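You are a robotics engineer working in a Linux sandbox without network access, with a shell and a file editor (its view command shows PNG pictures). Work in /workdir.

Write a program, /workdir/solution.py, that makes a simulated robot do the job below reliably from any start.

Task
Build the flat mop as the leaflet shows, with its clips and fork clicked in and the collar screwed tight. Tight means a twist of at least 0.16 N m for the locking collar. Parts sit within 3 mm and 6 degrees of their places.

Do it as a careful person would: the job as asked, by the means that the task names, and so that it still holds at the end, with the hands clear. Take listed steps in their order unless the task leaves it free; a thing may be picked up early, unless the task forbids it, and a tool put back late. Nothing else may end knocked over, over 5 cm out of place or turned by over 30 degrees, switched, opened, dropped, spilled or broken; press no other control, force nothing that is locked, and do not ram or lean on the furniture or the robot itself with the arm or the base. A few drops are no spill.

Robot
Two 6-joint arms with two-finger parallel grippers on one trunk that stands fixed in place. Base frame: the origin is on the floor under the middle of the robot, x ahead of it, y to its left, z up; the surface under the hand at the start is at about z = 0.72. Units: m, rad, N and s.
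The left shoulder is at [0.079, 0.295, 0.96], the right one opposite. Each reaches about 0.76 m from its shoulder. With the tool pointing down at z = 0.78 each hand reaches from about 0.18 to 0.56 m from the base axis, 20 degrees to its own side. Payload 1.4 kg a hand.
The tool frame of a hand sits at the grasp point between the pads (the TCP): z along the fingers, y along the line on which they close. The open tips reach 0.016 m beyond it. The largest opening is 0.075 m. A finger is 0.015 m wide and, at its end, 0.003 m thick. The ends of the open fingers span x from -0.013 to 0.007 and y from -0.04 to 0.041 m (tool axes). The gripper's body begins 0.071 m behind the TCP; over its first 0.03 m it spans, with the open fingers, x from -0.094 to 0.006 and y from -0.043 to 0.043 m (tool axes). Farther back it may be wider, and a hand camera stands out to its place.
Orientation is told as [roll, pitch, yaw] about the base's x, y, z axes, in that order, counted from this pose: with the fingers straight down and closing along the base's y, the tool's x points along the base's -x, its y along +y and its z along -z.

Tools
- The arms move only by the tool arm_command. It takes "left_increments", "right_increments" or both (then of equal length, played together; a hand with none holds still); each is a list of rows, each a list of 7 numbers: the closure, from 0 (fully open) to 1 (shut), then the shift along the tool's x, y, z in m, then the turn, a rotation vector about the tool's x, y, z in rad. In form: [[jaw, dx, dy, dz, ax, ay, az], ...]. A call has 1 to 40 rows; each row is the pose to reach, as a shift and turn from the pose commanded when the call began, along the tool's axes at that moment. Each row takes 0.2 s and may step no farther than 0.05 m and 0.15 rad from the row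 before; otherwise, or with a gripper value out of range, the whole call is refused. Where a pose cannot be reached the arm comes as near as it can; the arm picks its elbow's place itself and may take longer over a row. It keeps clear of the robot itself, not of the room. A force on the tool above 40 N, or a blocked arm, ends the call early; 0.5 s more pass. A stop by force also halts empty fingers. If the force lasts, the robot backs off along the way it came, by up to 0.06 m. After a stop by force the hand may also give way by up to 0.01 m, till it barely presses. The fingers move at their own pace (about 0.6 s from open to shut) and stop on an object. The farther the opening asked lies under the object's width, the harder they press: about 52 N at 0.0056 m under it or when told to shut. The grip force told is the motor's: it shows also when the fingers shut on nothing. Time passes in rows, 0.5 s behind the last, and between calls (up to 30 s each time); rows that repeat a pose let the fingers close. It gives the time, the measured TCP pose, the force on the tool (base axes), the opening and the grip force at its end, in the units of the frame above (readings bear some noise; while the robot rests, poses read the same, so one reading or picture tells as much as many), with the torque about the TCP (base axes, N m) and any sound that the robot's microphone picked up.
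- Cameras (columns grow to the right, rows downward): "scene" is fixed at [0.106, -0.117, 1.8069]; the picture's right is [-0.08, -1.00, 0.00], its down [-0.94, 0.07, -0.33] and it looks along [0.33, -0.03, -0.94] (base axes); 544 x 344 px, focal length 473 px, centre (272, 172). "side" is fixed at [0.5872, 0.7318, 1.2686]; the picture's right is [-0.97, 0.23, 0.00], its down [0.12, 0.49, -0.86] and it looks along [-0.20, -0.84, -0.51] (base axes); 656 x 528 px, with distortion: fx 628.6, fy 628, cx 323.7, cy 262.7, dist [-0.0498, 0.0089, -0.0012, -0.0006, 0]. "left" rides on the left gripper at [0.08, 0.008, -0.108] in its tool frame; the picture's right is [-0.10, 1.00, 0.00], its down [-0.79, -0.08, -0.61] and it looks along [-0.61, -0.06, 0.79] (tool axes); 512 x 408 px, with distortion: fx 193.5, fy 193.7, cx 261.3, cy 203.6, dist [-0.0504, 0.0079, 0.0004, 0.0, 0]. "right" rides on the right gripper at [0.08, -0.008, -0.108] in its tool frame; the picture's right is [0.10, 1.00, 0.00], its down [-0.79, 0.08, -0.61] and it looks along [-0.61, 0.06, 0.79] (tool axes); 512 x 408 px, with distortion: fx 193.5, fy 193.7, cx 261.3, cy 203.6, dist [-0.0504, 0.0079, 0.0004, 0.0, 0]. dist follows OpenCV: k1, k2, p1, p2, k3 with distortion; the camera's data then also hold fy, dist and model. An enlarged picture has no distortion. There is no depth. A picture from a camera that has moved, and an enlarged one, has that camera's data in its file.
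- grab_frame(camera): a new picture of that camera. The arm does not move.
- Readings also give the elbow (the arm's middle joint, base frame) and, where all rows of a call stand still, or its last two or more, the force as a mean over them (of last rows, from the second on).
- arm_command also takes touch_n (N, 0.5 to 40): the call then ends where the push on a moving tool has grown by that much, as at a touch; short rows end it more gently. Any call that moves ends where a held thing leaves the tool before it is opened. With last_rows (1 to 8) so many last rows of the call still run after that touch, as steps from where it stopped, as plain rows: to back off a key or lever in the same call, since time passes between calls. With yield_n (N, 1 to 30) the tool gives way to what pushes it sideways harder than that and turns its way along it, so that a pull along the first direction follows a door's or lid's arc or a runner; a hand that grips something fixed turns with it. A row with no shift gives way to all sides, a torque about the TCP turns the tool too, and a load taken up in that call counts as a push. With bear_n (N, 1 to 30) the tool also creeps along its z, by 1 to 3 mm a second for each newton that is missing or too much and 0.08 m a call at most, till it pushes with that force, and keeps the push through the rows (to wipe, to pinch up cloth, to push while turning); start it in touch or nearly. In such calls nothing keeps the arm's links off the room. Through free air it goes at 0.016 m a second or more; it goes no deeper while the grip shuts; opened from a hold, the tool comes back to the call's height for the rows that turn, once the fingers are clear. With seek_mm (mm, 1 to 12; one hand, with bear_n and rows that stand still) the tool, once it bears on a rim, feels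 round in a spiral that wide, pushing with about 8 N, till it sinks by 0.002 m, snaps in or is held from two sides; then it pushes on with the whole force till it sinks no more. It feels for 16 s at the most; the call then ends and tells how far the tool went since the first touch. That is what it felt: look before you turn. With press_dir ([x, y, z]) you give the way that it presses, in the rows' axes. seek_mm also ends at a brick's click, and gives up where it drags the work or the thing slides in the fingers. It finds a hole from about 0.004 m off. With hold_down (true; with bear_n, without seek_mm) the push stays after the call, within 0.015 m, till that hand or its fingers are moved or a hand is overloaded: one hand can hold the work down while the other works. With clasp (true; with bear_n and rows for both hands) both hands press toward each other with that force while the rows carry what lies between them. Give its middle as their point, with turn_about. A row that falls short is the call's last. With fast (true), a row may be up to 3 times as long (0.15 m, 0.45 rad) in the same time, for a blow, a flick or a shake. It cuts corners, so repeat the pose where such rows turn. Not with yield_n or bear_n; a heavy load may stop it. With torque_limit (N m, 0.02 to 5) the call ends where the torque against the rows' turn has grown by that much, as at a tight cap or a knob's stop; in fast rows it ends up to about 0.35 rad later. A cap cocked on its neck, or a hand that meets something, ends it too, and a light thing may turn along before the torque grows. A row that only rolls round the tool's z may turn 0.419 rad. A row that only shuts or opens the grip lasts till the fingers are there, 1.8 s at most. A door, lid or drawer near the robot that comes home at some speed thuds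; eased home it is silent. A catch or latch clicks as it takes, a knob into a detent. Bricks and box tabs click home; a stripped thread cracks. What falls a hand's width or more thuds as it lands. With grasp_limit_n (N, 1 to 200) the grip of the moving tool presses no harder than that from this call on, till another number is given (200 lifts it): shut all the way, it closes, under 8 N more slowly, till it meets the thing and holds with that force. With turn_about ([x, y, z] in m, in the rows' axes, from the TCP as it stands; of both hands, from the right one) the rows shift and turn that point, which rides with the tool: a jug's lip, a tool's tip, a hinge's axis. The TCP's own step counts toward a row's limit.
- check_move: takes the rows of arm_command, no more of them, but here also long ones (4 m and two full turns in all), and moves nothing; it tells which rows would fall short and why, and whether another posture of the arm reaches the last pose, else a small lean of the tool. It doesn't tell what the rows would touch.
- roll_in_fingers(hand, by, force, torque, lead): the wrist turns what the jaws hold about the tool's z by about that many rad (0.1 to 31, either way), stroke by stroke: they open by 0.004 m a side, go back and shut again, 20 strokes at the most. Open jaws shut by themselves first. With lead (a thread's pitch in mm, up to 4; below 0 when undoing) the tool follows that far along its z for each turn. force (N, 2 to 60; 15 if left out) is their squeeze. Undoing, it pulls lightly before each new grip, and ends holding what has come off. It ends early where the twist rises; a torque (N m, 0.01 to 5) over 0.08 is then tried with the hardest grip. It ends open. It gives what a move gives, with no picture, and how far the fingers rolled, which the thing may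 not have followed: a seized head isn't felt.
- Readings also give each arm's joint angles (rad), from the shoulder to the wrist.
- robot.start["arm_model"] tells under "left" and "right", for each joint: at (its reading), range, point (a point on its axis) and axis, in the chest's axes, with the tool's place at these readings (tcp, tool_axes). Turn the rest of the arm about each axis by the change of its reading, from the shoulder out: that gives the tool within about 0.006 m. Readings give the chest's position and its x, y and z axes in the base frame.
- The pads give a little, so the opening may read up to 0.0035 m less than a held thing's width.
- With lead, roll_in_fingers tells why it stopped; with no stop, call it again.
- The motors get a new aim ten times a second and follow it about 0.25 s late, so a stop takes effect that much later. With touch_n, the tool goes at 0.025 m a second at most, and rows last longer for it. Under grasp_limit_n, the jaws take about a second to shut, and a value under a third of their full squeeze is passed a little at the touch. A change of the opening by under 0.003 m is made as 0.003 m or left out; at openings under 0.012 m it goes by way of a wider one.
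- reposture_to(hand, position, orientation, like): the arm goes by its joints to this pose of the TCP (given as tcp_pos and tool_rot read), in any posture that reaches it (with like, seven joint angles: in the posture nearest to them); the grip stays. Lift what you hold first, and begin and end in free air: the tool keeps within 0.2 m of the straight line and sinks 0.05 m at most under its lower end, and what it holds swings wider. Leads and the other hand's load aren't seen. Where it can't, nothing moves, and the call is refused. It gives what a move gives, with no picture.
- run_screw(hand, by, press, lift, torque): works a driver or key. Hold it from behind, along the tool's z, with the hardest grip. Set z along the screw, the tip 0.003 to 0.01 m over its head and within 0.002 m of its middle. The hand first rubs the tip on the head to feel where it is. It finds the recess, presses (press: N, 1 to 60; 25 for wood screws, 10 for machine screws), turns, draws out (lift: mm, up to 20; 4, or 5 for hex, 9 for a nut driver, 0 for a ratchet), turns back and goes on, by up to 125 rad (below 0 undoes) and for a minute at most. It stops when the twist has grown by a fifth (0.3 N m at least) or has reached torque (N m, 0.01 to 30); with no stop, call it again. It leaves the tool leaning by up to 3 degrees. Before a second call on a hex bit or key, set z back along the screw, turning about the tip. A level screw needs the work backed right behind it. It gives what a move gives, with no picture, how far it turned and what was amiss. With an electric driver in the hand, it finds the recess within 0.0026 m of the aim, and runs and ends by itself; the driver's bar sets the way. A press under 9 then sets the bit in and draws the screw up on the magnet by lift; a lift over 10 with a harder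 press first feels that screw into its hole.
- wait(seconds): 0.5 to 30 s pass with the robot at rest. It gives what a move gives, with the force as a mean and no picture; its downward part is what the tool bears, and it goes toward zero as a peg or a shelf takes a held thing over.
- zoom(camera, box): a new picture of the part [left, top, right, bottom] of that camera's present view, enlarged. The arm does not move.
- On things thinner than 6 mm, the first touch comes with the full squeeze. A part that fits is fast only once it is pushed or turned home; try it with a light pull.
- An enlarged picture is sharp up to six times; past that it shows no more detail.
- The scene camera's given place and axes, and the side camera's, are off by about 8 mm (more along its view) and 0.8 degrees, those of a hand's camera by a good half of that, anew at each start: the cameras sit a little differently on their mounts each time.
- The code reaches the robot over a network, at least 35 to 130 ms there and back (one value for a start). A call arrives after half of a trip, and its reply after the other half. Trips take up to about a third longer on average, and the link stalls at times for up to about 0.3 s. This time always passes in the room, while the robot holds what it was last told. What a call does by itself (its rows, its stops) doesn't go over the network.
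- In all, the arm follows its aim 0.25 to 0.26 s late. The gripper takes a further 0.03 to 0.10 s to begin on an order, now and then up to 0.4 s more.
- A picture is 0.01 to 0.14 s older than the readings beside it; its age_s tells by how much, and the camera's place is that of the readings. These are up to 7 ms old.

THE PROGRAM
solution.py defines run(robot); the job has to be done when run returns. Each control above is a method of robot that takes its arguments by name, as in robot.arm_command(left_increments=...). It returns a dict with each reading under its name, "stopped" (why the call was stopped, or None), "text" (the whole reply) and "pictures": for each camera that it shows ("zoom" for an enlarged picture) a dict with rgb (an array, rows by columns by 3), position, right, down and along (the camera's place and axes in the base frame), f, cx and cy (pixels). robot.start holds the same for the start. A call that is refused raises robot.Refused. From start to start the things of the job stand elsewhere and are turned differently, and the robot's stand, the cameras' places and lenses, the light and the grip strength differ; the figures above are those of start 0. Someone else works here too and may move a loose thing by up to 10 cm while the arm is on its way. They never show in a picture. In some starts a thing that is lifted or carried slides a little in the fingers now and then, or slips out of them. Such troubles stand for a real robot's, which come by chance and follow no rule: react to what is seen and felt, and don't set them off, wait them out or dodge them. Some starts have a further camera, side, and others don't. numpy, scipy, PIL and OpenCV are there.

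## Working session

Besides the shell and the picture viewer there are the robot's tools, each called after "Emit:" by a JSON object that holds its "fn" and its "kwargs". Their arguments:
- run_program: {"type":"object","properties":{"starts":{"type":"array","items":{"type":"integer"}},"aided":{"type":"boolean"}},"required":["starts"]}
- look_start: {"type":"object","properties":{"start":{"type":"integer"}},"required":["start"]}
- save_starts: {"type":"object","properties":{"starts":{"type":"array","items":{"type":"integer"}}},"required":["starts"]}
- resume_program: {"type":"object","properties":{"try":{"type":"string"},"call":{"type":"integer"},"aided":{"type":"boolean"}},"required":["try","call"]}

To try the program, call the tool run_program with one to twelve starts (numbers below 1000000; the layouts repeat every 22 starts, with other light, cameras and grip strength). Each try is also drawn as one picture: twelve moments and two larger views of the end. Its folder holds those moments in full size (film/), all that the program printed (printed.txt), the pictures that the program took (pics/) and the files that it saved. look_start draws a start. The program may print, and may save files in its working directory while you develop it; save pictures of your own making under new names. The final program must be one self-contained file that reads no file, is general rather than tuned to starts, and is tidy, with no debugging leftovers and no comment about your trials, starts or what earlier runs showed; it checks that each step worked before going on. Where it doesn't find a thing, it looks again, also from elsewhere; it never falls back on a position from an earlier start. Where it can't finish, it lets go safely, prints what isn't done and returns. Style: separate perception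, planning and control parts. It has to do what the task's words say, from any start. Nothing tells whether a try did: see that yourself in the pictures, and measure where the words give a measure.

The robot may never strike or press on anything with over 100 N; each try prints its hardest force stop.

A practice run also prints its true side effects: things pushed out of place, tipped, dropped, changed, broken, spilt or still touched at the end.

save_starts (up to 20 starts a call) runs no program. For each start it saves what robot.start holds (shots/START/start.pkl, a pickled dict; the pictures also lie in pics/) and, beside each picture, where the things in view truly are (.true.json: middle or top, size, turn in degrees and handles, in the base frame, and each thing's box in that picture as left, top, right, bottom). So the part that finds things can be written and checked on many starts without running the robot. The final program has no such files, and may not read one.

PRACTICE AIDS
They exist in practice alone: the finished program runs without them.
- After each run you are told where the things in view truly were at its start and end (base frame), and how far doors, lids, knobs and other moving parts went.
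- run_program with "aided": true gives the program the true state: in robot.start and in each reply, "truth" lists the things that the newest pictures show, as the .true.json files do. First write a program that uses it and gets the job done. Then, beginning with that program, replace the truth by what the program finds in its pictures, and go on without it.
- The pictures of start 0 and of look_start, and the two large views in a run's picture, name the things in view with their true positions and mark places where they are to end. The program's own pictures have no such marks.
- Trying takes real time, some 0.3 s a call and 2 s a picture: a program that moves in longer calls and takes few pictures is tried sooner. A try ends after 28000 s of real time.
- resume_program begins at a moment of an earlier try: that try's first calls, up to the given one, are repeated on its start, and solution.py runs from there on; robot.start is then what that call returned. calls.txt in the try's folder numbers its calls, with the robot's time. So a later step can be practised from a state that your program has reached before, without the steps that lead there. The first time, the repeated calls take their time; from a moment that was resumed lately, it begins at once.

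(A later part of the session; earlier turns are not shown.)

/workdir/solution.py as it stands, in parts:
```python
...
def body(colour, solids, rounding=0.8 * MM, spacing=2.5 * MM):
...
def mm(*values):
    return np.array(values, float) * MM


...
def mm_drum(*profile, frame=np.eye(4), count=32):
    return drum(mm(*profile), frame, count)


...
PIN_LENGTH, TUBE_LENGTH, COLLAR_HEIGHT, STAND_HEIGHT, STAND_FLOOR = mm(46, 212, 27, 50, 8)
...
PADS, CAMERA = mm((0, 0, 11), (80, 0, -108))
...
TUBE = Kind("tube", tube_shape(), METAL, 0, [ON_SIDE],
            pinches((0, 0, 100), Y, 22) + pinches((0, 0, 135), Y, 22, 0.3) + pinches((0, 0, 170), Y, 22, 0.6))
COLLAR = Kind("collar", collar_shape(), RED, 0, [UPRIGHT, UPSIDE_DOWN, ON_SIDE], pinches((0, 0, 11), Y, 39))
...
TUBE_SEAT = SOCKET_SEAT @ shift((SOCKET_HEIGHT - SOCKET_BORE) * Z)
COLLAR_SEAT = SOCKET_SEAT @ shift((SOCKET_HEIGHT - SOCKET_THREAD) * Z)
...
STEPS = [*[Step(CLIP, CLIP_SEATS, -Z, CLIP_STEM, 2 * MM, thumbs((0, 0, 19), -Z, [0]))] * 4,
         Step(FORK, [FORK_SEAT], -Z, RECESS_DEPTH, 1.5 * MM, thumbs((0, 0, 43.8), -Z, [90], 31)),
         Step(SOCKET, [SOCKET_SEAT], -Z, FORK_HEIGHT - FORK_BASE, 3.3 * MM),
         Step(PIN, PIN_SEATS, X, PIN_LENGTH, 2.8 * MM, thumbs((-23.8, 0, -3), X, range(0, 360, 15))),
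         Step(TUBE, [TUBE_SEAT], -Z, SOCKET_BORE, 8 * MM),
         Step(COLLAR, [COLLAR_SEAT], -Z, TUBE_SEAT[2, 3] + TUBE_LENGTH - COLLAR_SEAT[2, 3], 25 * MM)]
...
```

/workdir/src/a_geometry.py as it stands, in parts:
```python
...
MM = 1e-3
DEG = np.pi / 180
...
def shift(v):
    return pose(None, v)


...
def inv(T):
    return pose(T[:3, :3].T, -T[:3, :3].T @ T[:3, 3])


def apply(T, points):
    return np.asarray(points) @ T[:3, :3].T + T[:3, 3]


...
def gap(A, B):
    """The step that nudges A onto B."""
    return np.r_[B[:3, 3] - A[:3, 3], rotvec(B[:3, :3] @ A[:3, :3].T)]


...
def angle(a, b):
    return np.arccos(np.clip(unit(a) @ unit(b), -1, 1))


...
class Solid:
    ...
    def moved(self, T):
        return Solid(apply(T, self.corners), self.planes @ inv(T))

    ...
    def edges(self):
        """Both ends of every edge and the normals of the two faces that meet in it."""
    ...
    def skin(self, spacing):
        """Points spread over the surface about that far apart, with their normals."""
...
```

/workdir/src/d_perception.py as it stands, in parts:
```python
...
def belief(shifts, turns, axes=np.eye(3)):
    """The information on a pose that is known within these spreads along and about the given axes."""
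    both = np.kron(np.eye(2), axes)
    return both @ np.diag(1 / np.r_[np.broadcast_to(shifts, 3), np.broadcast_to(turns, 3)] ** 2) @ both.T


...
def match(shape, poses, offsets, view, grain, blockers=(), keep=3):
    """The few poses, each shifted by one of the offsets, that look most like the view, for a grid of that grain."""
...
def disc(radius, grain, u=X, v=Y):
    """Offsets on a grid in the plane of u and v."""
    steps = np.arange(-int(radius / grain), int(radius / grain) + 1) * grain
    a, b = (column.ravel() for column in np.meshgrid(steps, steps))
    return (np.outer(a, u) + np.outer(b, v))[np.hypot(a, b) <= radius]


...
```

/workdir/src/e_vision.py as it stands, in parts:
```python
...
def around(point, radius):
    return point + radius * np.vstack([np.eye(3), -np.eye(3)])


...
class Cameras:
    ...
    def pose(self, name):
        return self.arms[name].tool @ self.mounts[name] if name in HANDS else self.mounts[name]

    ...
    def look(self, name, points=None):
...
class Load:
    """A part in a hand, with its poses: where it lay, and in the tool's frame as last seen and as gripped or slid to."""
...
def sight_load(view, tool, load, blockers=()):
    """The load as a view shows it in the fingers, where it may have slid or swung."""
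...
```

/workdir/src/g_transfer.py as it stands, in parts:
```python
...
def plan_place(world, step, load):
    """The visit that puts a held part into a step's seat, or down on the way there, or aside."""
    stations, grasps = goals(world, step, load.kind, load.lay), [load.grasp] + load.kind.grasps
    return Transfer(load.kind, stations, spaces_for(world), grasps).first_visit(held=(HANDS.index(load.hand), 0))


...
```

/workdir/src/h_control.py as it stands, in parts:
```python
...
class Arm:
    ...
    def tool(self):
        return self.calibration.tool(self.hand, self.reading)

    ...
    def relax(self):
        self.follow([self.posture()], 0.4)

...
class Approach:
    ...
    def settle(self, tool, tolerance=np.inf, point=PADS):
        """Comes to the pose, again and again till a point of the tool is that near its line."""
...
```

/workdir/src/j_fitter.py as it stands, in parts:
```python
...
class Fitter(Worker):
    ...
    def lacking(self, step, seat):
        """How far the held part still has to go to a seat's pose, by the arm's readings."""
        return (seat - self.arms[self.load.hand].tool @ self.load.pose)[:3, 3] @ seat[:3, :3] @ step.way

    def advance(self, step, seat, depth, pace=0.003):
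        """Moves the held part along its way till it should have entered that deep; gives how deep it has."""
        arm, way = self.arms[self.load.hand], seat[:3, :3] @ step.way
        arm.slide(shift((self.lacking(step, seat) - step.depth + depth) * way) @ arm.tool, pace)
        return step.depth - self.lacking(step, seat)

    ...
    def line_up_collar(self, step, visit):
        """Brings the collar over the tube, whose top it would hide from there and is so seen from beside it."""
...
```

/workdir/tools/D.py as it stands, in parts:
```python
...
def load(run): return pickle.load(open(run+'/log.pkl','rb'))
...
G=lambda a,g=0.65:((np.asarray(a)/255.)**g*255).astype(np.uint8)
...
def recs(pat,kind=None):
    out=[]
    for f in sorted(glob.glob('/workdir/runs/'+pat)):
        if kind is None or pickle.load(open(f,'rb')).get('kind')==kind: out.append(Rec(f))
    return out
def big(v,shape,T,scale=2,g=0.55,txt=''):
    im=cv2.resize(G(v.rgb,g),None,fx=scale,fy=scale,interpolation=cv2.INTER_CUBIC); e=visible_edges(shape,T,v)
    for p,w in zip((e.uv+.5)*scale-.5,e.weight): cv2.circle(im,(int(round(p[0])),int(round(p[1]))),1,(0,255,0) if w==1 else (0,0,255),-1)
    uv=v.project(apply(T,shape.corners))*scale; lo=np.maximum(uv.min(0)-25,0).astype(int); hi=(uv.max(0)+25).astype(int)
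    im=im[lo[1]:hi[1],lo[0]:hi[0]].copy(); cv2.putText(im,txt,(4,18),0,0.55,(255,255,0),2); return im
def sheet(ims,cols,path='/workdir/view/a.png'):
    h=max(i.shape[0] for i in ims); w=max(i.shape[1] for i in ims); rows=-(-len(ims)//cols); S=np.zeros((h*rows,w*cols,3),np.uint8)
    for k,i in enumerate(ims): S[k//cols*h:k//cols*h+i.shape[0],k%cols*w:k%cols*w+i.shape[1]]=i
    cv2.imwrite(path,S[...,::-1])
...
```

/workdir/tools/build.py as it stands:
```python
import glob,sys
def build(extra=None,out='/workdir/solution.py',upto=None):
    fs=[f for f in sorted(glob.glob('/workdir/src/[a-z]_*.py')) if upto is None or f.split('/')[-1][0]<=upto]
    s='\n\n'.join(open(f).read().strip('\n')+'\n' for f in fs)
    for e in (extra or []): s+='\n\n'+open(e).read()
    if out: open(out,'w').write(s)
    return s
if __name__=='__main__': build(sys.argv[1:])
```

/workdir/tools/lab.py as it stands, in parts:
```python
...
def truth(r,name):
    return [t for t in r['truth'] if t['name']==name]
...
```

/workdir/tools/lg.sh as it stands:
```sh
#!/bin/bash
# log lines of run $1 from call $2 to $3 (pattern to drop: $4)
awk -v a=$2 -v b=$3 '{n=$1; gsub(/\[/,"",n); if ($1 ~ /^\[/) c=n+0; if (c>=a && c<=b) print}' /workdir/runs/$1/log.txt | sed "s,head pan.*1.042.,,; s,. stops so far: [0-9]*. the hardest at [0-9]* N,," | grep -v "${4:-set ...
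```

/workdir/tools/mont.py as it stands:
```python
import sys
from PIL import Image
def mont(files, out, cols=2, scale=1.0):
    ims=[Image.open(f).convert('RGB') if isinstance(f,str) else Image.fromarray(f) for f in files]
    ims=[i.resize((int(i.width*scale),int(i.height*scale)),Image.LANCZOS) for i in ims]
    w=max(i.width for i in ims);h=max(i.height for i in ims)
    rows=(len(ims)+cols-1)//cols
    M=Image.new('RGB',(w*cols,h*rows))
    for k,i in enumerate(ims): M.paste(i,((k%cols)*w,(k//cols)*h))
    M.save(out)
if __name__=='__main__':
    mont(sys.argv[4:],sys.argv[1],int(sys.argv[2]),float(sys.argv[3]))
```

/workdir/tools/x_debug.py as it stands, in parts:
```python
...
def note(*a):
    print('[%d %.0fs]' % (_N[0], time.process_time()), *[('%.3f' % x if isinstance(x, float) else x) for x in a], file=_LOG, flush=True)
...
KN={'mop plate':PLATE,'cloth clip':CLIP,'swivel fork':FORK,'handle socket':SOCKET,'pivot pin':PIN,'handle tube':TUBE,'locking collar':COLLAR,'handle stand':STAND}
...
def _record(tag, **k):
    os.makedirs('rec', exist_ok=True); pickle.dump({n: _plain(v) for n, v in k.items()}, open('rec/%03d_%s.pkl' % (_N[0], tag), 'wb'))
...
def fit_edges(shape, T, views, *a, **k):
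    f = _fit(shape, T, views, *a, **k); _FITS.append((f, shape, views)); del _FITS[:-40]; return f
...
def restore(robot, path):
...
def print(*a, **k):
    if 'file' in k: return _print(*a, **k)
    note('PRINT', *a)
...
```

```bash
cd /workdir; cat tools/py; cat tools/S.py; cat > tools/s1.py <<'F'
from D import *
import re
n=0
for r in recs('0[23]*/rec/*_load.pkl'):
    n+=1
    if r.result is None: print(r.file[14:], r.kind.name, 'NOT SEEN', r.truth); continue
    P=shift(PADS); d=gap(P, r.result@inv(r.pose)@P)
    if np.linalg.norm(d[:3])>3*MM or np.linalg.norm(d[3:])>3*DEG:
        t0=np.degrees(angle((r.tool@r.pose)[:3,2],Z)); t1=np.degrees(angle((r.tool@r.result)[:3,2],Z))
        print(r.file[14:].replace('/rec/',' ')[:-9], r.kind.name, (d[:3]*1000).round(1), (d[3:]/DEG).round(1), 'tilt before %.0f after %.0f'%(t0,t1), r.truth[r.truth.find('tilt'):], r.truth[:r.truth.find('true')])
print(n)
F
tools/py tools/s1.py
```

```text
#!/bin/bash
OMP_NUM_THREADS=1 OPENBLAS_NUM_THREADS=1 PYTHONPATH=$PYTHONPATH:/workdir/tools exec python "$@"
import sys; sys.path.insert(0,'/workdir/tools')
import glob as _g
for _f in sorted(_g.glob('/workdir/src/[a-z]_*.py')): exec(compile(open(_f).read(),_f,'exec'))
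from mont import mont
import pickle,time,glob,json
np.set_printoptions(precision=3,suppress=True,linewidth=170)
025_start1 116 clip [-1.5  0.2  2.9] [0.  0.3 0. ] tilt before 1 after 0 tilt 1 err [-12.5  -0.8   1.6] 
025_start2 061 clip [-1.2 -0.1 -4.8] [ 0.6 -0.6 -0.4] tilt before 0 after 1 tilt 1 err [16.2 -2.  -1.7] 
025_start2 155 clip [-1.9  0.1  2.5] [0.1 0.2 0. ] tilt before 1 after 1 tilt 1 err [10.5  0.2  2.9] 
025_start2 159 clip [ 1.6 -0.2 -3.3] [-0.1 -0.3 -0. ] tilt before 1 after 1 tilt 1 err [ 9.  -0.6 -2.2] 
025_start2 195 clip [-1.5 -0.1  3.7] [-0.   0.2 -0. ] tilt before 0 after 1 tilt 0 err [ 8.2 -1.4  2.2] 
025_start3 157 clip [-0.2 -0.2 -3.4] [-0.6 -0.3  0.3] tilt before 1 after 1 tilt 2 err [14.8  4.1 -1.4] 
025_start3 277 socket [-2.3  0.4  2.6] [ 0.2 -0.8  0.2] tilt before 2 after 1 tilt 2 err [15.6  7.   0.2] 
025_start5 397 tube [ 4.5 -0.2  2.3] [0.1 3.5 0. ] tilt before 1 after 3 tilt 3 err [ 2.8 -6.6  0. ] 
025_start5 464 collar [0.4 0.  1.8] [-0.1  7.  -0. ] tilt before 0 after 7 tilt 1 err [ 1.5 -0.8  0.3] 
025_start6 180 clip [ 1.6 -0.2 -2.8] [-0.5 -0.5  0.3] tilt before 1 after 1 tilt 1 err [-1.1 -3.7 -1.5] 
026_start2 264 clip [ 1.3 -0.2 -3. ] [-0.  -0.2 -0. ] tilt before 0 after 0 tilt 2 err [10.1 -2.1 -2.3] 
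026_start2 316 fork [ 1.9 -0.5 -3.9] [-0.1  0.1 -0.2] tilt before 91 after 91 tilt 92 err [15.6  0.6  3.4] 
027_start7 541 collar [ 0.8 -0.2 -3.3] [-0.3 -0.2 -0.1] tilt before 0 after 0 tilt 1 err [ 3.   0.8 -3.6] 
027_start7 615 collar [ 1.6  0.1 -3.3] [-0.   0.4  0. ] tilt before 0 after 0 tilt 1 err [8.5 2.8 1.3] 
029_start10 410 pin [2.1 0.1 6.5] [ 0.2 21.3  0.1] tilt before 0 after 21 tilt 4 err [-8.1  3.5  4.4] 
031_start10 308 clip [-2.1 -0.4 -3.3] [ 0.   0.2 -0. ] tilt before 0 after 1 tilt 1 err [2.5 0.1 1.4] 
031_start10 311 clip [ 2.4  0.4 -3.6] [-0.   1.2 -0. ] tilt before 0 after 1 tilt 1 err [-1.6  1.8  0.8] 
031_start10 483 pin [-4.4 -0.   5.8] [-0.  17.4  0. ] tilt before 0 after 18 tilt 1 err [-7.2 -0.3  0.6] 
031_start10 502 pin [ 1.2 -0.3 -1. ] [  0.7 -18.4   0.6] tilt before 2 after 17 tilt 17 err [ -3.8   5.1 -10. ] 
031_start10 622 collar [ 1.  -0.1  3.2] [-0.1 -0.7 -0. ] tilt before 2 after 3 tilt 3 err [-9.  -0.6  3.9] 
031_start11 122 clip [-1.6  0.2  2.8] [-0.1  0.9 -0. ] tilt before 0 after 1 tilt 1 err [-6.3  0.6 -1.4] 
031_start11 259 clip [-1.3  0.3  3.3] [-0.  0. -0.] tilt before 1 after 1 tilt 2 err [ 2.8  4.3 -0.2] 
031_start12 097 clip [0.6 0.  0.8] [-0.1  6.1  0.1] tilt before 0 after 6 tilt 0 err [ 1.  -5.5  1.9] 
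031_start9 202 fork [-4.4  0.  -4. ] [-0.1 -1.  -0.1] tilt before 88 after 89 tilt 89 err [ 4.8  5.8 -1. ] 
658
```

```bash
cd /workdir; cat > tools/s2.py <<'F'
from D import *
ims=[]
for f in ('031_start10/rec/483','029_start10/rec/410','031_start10/rec/502','031_start12/rec/097','031_start10/rec/646','025_start5/rec/464'):
    r=recs(f+'_load.pkl')[0]
    for T in (r.pose,r.result):
        im=big(r.view,r.kind.shape,r.tool@T,2,0.6,f[-3:]); s=min(380/im.shape[0],380/im.shape[1]); ims.append(cv2.resize(im,None,fx=s,fy=s))
sheet(ims,4)
F
tools/py tools/s2.py; grep "\[483.*slid\|\[502.*slid" runs/031_start10/log.txt
```

```text
[483 76s]    slid? 0.122 0.661 [-4.42 -0.02  5.83] 17.445
[502 82s]    slid? 0.700 0.901 [ 0.06 -0.07 -0.13] -18.458
```

View /workdir/view/a.png

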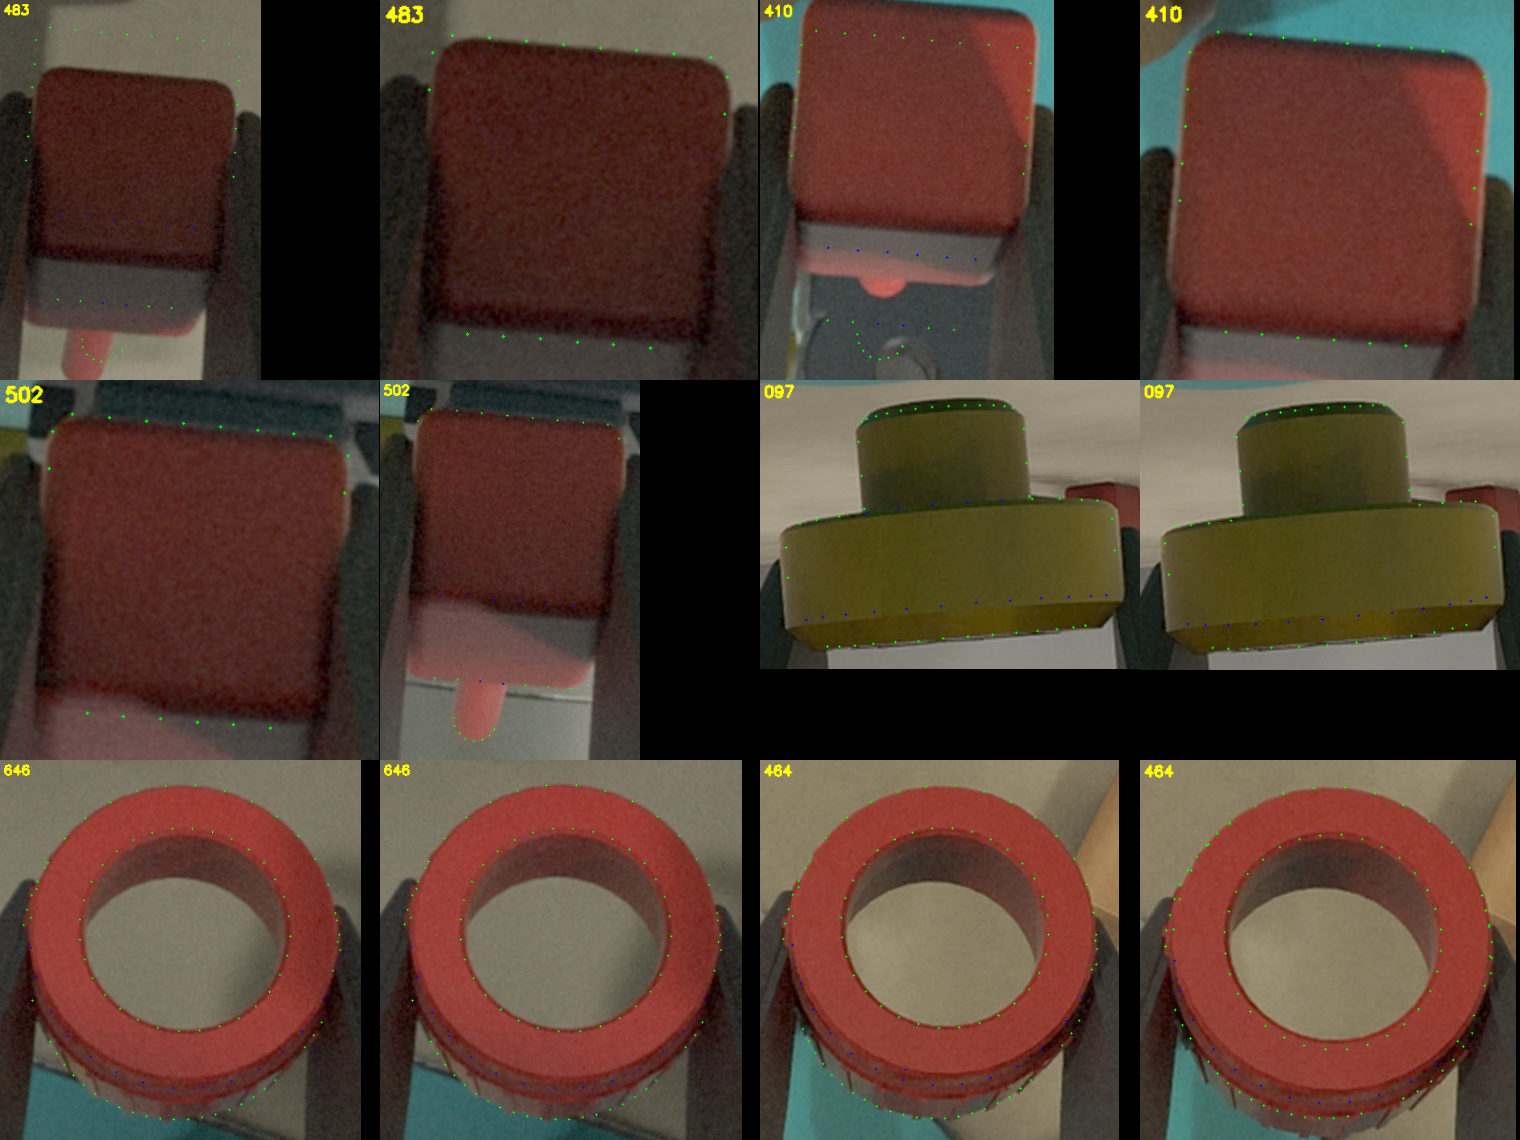

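```bash
cd /workdir; ls runs/031_start10/ck_* | tr '\n' ' '; grep -n "^ *64[2-5]" runs/031_start10/calls.txt | cut -c1-120; cat > tools/x_e1.py <<'F'
@guarded
def run(robot):
    w = restore(robot, '/workdir/runs/031_start10/ck_643.pkl')
    step = STEPS[-1]
    visit = plan_place(w.world, step, w.load)
    arm = w.arms[visit.hand]
    seat, approach = w.line_up_collar(step, visit)
    def shot(tag):
        top = apply(arm.tool @ w.load.pose, COLLAR_HEIGHT * Z)
        v = w.cameras.look(arm.hand, around(top, 0.028))
        _record('lip', view=v, tool=arm.tool, pose=w.load.pose, seat=seat, plate=w.world.plate, entered=step.depth - w.lacking(step, seat))
        d = {KN.get(t['name']): t for t in arm.link.readings.get('truth', [])}
        note(tag, (step.depth - w.lacking(step, seat)) * 1000, arm.push, [(k.name, d[k]['centre'], d[k]['tilt']) for k in (COLLAR, TUBE) if k in d])
    shot('start')
    for depth in mm(15, 27, 36, 53):
        w.advance(step, seat, depth); shot('adv')
    arm.relax()
    base = shift((w.lacking(step, seat) - step.depth + 0.036) * -Z) @ arm.tool
    for hop in mm((0, 0, 0), (1.5, 0, 0), (0, 1.5, 0), (-1.5, 0, 0), (0, -1.5, 0)):
        approach.settle(shift(hop) @ base, 0.5 * MM); shot('hop %s' % hop)
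        w.advance(step, seat, 0.05); shot('  adv')
        arm.relax()
F
python tools/build.py tools/x_debug.py tools/x_e1.py
```

```text
runs/031_start10/ck_069.pkl runs/031_start10/ck_105.pkl runs/031_start10/ck_110.pkl runs/031_start10/ck_140.pkl runs/031_start10/ck_159.pkl runs/031_start10/ck_172.pkl runs/031_start10/ck_201.pkl runs/031_start10/ck_213.pkl runs/031_start10/ck_261.pkl runs/031_start10/ck_264.pkl runs/031_start10/ck_294.pkl runs/031_start10/ck_330.pkl runs/031_start10/ck_381.pkl runs/031_start10/ck_420.pkl runs/031_start10/ck_438.pkl runs/031_start10/ck_451.pkl runs/031_start10/ck_469.pkl runs/031_start10/ck_483.pkl runs/031_start10/ck_569.pkl runs/031_start10/ck_582.pkl runs/031_start10/ck_604.pkl runs/031_start10/ck_643.pkl runs/031_start10/ck_777.pkl runs/031_start10/ck_793.pkl runs/031_start10/ck_893.pkl 642:642 1097.2 s arm_command
643:643 1097.3 s zoom
644:644 1102.7 s arm_command
645:645 1104.9 s arm_command
```

Emit:
{"fn": "resume_program", "kwargs": {"try": "031_start10", "call": 643, "aided": true}}

```text
start 10: the program ran to its end; ended at 1134 s after 22 calls; force stops 1, the hardest at 40 N; side effects: fm collar is still touched; picture: runs/032_start10/film.png
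truly, at the start (base frame, m): mop plate middle [0.434, -0.162, 0.729], turned 30.0 degrees; handle socket middle [0.457, -0.32, 0.759], turned 105.0 degrees; pivot pin middle [0.716, -0.194, 0.728], turned 158.0 degrees; handle tube middle [0.549, -0.399, 0.834], turned -110.0 degrees; cloth clip middle [0.499, 0.085, 0.73], turned -88.0 degrees; cloth clip middle [0.441, 0.045, 0.73], turned -83.0 degrees; cloth clip middle [0.621, -0.092, 0.73], turned 168.0 degrees; cloth clip middle [0.72, 0.083, 0.73], turned 35.0 degrees; swivel fork middle [0.356, 0.121, 0.736], turned 83.0 degrees; locking collar middle [0.31, -0.406, 0.733], turned 99.0 degrees; handle stand middle [0.549, -0.399, 0.745], turned -110.0 degrees; brown card box lid flap middle [0.533, 0.275, 0.721], turned to 0.0 degrees (shut 90.0, open 0.0); brown card box right lid wing middle [0.432, 0.371, 0.721], turned to 0.0 degrees (shut 90.0, open 0.0)
truly, at the end (base frame, m): mop plate middle [0.551, -0.123, 0.729], turned 29.0 degrees; handle socket middle [0.551, -0.124, 0.783], turned -153.0 degrees; pivot pin middle [0.537, -0.131, 0.762], turned -153.0 degrees; handle tube middle [0.551, -0.125, 0.888], turned -78.0 degrees; cloth clip middle [0.456, -0.149, 0.739], turned -100.0 degrees; cloth clip middle [0.645, -0.098, 0.739], turned 22.0 degrees; cloth clip middle [0.478, -0.189, 0.739], turned -126.0 degrees; cloth clip middle [0.623, -0.058, 0.739], turned -54.0 degrees; swivel fork middle [0.551, -0.123, 0.751], turned 27.0 degrees; locking collar middle [0.556, -0.127, 0.987], turned 28.0 degrees; brown card box right lid wing middle [0.432, 0.371, 0.721], turned to 0.0 degrees (shut 90.0, open 0.0); handle stand middle [0.548, -0.399, 0.745], turned -110.0 degrees; brown card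 box right back ear middle [0.422, 0.478, 0.721], turned to 0.0 degrees (shut 90.0, open 0.0); brown card box right side middle [0.422, 0.587, 0.721], turned to 0.0 degrees (shut 90.0, open 0.0); brown card box lid middle [0.533, 0.374, 0.721], turned to 0.0 degrees (shut 90.0, open 0.0); brown card box lid flap middle [0.533, 0.275, 0.721], turned to 0.0 degrees (shut 90.0, open 0.0)
truly, parts that move: brown card box lid flap turns from 90 (shut) to 0 (open) degrees: 0 at the start, 0 to 0 on the way, 0 at the end; brown card box right lid wing turns from 90 (shut) to 0 (open) degrees: 0 at the start, 0 to 0 on the way, 0 at the end; brown card box right back ear turns from 90 (shut) to 0 (open) degrees: 0 at the start, 0 to 0 on the way, 0 at the end; brown card box right side turns from 90 (shut) to 0 (open) degrees: 0 at the start, 0 to 0 on the way, 0 at the end; brown card box lid turns from 90 (shut) to 0 (open) degrees: 0 at the start, 0 to 0 on the way, 0 at the end; brown card box left lid wing turns from 90 (shut) to 0 (open) degrees: 0 at the start, 0 to 0 on the way, 0 at the end; brown card box back wall turns from 90 (shut) to 0 (open) degrees: -0 at the start, -0 to -0 on the way, -0 at the end; brown card box left back ear turns from 90 (shut) to 0 (open) degrees: 0 at the start, 0 to 0 on the way, 0 at the end
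ended: Trouble('something holds up the right hand')
```

```bash
cd /workdir; tools/lg.sh 032_start10 0 1000 'CHECKPOINT' 200 | head -40; cat > tools/s3.py <<'F'
from D import *
ims=[]
for r in recs('032_start10/rec/*_lip.pkl'):
    im=G(r.view.rgb,0.6).copy(); cv2.putText(im,'%.1f'%(r.entered*1000),(4,24),0,0.8,(255,255,0),2); ims.append(im)
sheet(ims,3)
F
tools/py tools/s3.py
```

```text
[643] plan r-48 cost 1.890 at [0.54 -0.12 0.82] spare 73
[645] settle [0.95 4.95 -1.96]
[646] slid? 0.488 0.612 [1.03 0.09 1.04] 9.904
[646] load 0.63 0.63 n96 [-0.32 0.07 0.16 -0.04 0.28 -0.06] err [-7. -0.4 1.7] true [0.577, -0.143, 1.013] yaw 28.0 tilt 2
[647] plate 0.88 0.92 n39 err [-5.3 -0.2 0.7] true [0.551, -0.123, 0.729] yaw 29.0 tilt 0 yaw 28.2
[647] tube 0.80 0.68 n92 [-0.01 -0.23 -0.]
[649] settle [-0.53 -0.37 -4.58]
[650] settle [-0.31 0.11 -4.36]
[651] settle [-0.6 -1.57 -0.18]
[652] settle [-0.01 -0.59 -0.09]
[653] start -3.910 [-2.8 -2.4 -0.] [('collar', [0.55, -0.126, 1.011], 1), ('tube', [0.55, -0.125, 0.888], 0)]
[655] adv 15.085 [-1.4 -2.1 -0.5] [('collar', [0.549, -0.128, 0.991], 1), ('tube', [0.55, -0.125, 0.888], 0)]
[657] adv 26.208 [-2. -2.3 -0.9] [('collar', [0.55, -0.128, 0.981], 1), ('tube', [0.55, -0.125, 0.888], 0)]
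[659] adv 37.110 [-0.5 -1.7 0.6] [('collar', [0.549, -0.129, 0.97], 1), ('tube', [0.55, -0.125, 0.888], 0)]
[661] adv 41.998 [-1.7 -2. -2.1] [('collar', [0.553, -0.129, 0.966], 3), ('tube', [0.552, -0.125, 0.888], 1)]
[663] settle [-1.8 -3.69 -0.69]
[664] settle [1.48 -0.91 14.83]
[665] settle [1.79 -0.01 14.59]
[665] Traceback (most recent call last):
 File "solution.py", line 2711, in run
 try: f(robot)
 ~^^^^^^^
 File "solution.py", line 2755, in run
 approach.settle(shift(hop) @ base, 0.5 * MM); shot('hop %s' % hop)
 ~~~~~~~~~~~~~~~^^^^^^^^^^^^^^^^^^^^^^^^^^^^^
 File "solution.py", line 1855, in settle
 raise Trouble(f"something holds up the {arm.hand} hand")
<run_path>.Trouble: something holds up the right hand

[665] END
```

View /workdir/view/a.png

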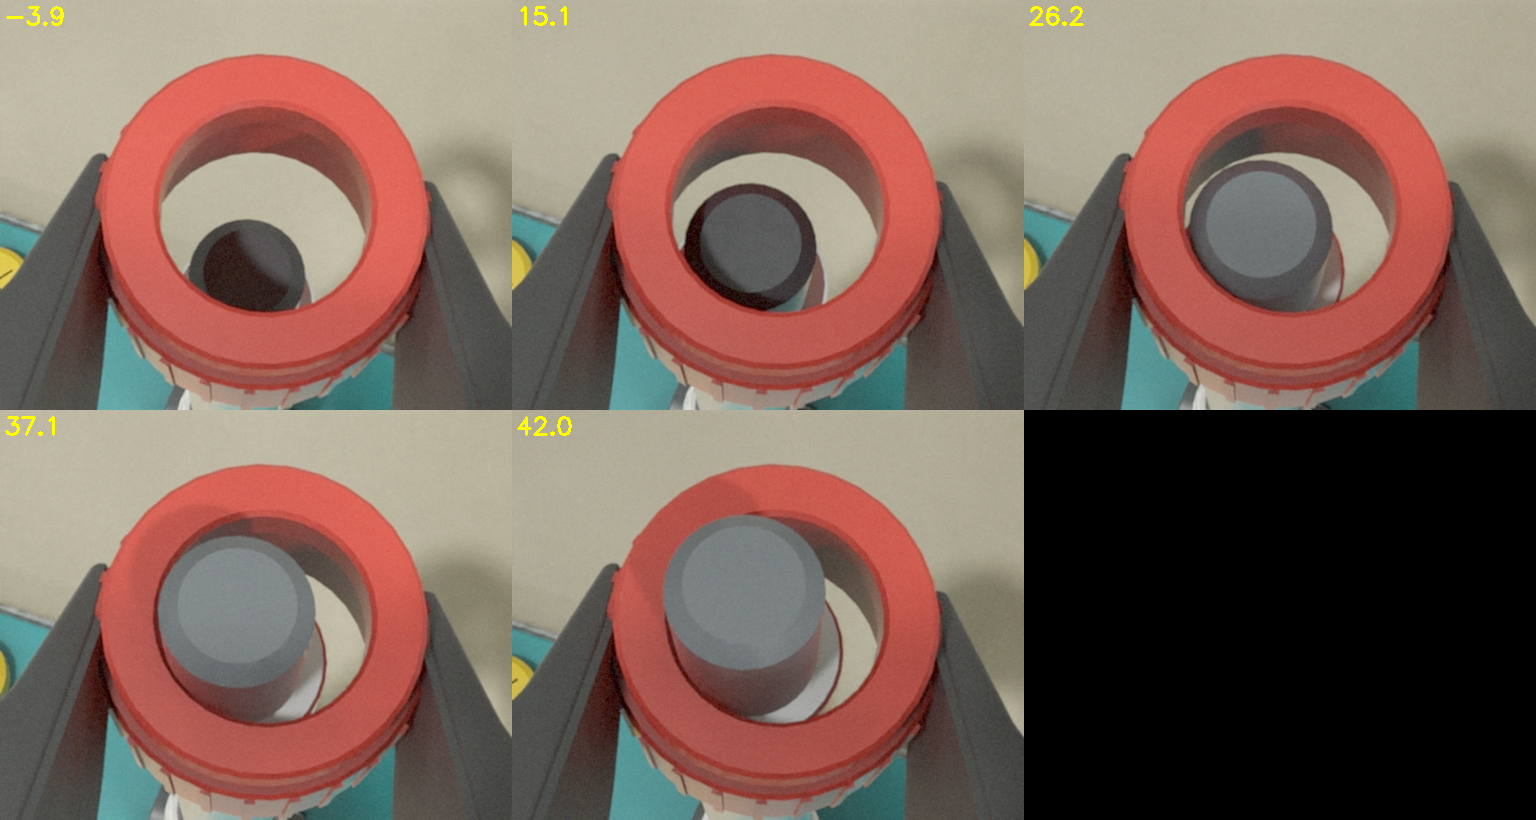

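```bash
cd /workdir; cp -r src src_bak_031; cat tools/ed.py; cat > tools/s4.py <<'F'
from D import *
def knob_shape(r0,r1):
    shape = body(DARK, [mm_drum((r0, 190), (r0, 210), (r1, 212))], 0.1 * MM, 1.5 * MM)
    shape.edges = shape.edges[shape.edges[:, 2] > 209 * MM]
    shape.skin = shape.skin[shape.skin[:, 2] > 209 * MM]
    return shape
ims=[]
for r in recs('032_start10/rec/*_lip.pkl'):
    foot=r.seat@inv(COLLAR_SEAT)@TUBE_SEAT; shape=knob_shape(8,6.3).moved(shift(-TUBE_LENGTH*Z)); top=foot@shift(TUBE_LENGTH*Z)
    load=sight_load(r.view,r.tool,Load('right',COLLAR,0.039,None,r.pose,r.pose))
    st=match(shape,[top],disc(7*MM,1*MM),r.view,1*MM)
    for sz in (0.3,5):
        f=max((fit_edges(shape,T,[r.view],belief(mm(5,5,sz),0.2*DEG),1.5*MM) for T in st),key=lambda f:f.support)
        lip=apply(r.tool@load.pose,21*MM*Z)
        print('%.1f'%(r.entered*1000),sz,'sup %.2f col %.2f n %d'%(f.support,f.colour,f.count),(f.pose-top)[:3,3]*1000,'off',((f.pose[:3,3]-lip)*1000)[:2])
    im=big(r.view,shape,f.pose,2,0.6); ims.append(im)
sheet(ims,5)
F
tools/py tools/s4.py
```

```text
import re
def sub(f, old, new, n=1):
    p='/workdir/src/'+f+'.py' if '/' not in f else '/workdir/'+f; s=open(p).read()
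    assert s.count(old)>=1, ('missing', f, old[:70])
    assert n!=1 or s.count(old)==1, ('ambiguous', f, old[:70])
    open(p,'w').write(s.replace(old,new))
def define(f, name, new, indent=0):
    """replace a def/class (with its body) by new text"""
    p='/workdir/src/'+f+'.py' if '/' not in f else '/workdir/'+f; L=open(p).read().split('\n'); pre=' '*indent
    idx=[i for i,l in enumerate(L) if re.match(pre+r'(def|class) '+name+r'\b',l)]
    assert len(idx)==1,(f,name,idx)
    i=idx[0]; j=i+1
    while j<len(L) and (not L[j].strip() or L[j].startswith(pre+' ')): j+=1
    while not L[j-1].strip(): j-=1
    if not new.strip():
        while j<len(L) and not L[j].strip(): j+=1
        L[i:j]=[]
    else: L[i:j]=new.strip('\n').split('\n')
    open(p,'w').write('\n'.join(L))
-3.9 0.3 sup 0.93 col 0.30 n 52 [ 0.418  0.476 -0.019] off [0.835 1.055]
-3.9 5 sup 0.93 col 0.31 n 52 [ 0.688  0.17  -1.486] off [1.105 0.75 ]
15.1 0.3 sup 1.00 col 0.68 n 56 [-0.075  0.578 -0.033] off [1.157 2.765]
15.1 5 sup 1.00 col 0.69 n 56 [ 0.162  0.343 -1.204] off [1.394 2.53 ]
26.2 0.3 sup 0.99 col 0.67 n 56 [-0.315  0.59  -0.026] off [0.764 3.393]
26.2 5 sup 0.98 col 0.70 n 56 [-0.03   0.307 -1.26 ] off [1.048 3.11 ]
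37.1 0.3 sup 1.00 col 0.53 n 58 [-0.45  -0.327 -0.001] off [0.845 3.462]
37.1 5 sup 1.00 col 0.53 n 58 [-0.444 -0.332 -0.024] off [0.85  3.457]
42.0 0.3 sup 0.93 col 0.49 n 60 [ 2.51   0.671 -0.013] off [0.929 3.45 ]
42.0 5 sup 0.93 col 0.50 n 60 [ 2.596  0.603 -0.301] off [1.015 3.382]
```

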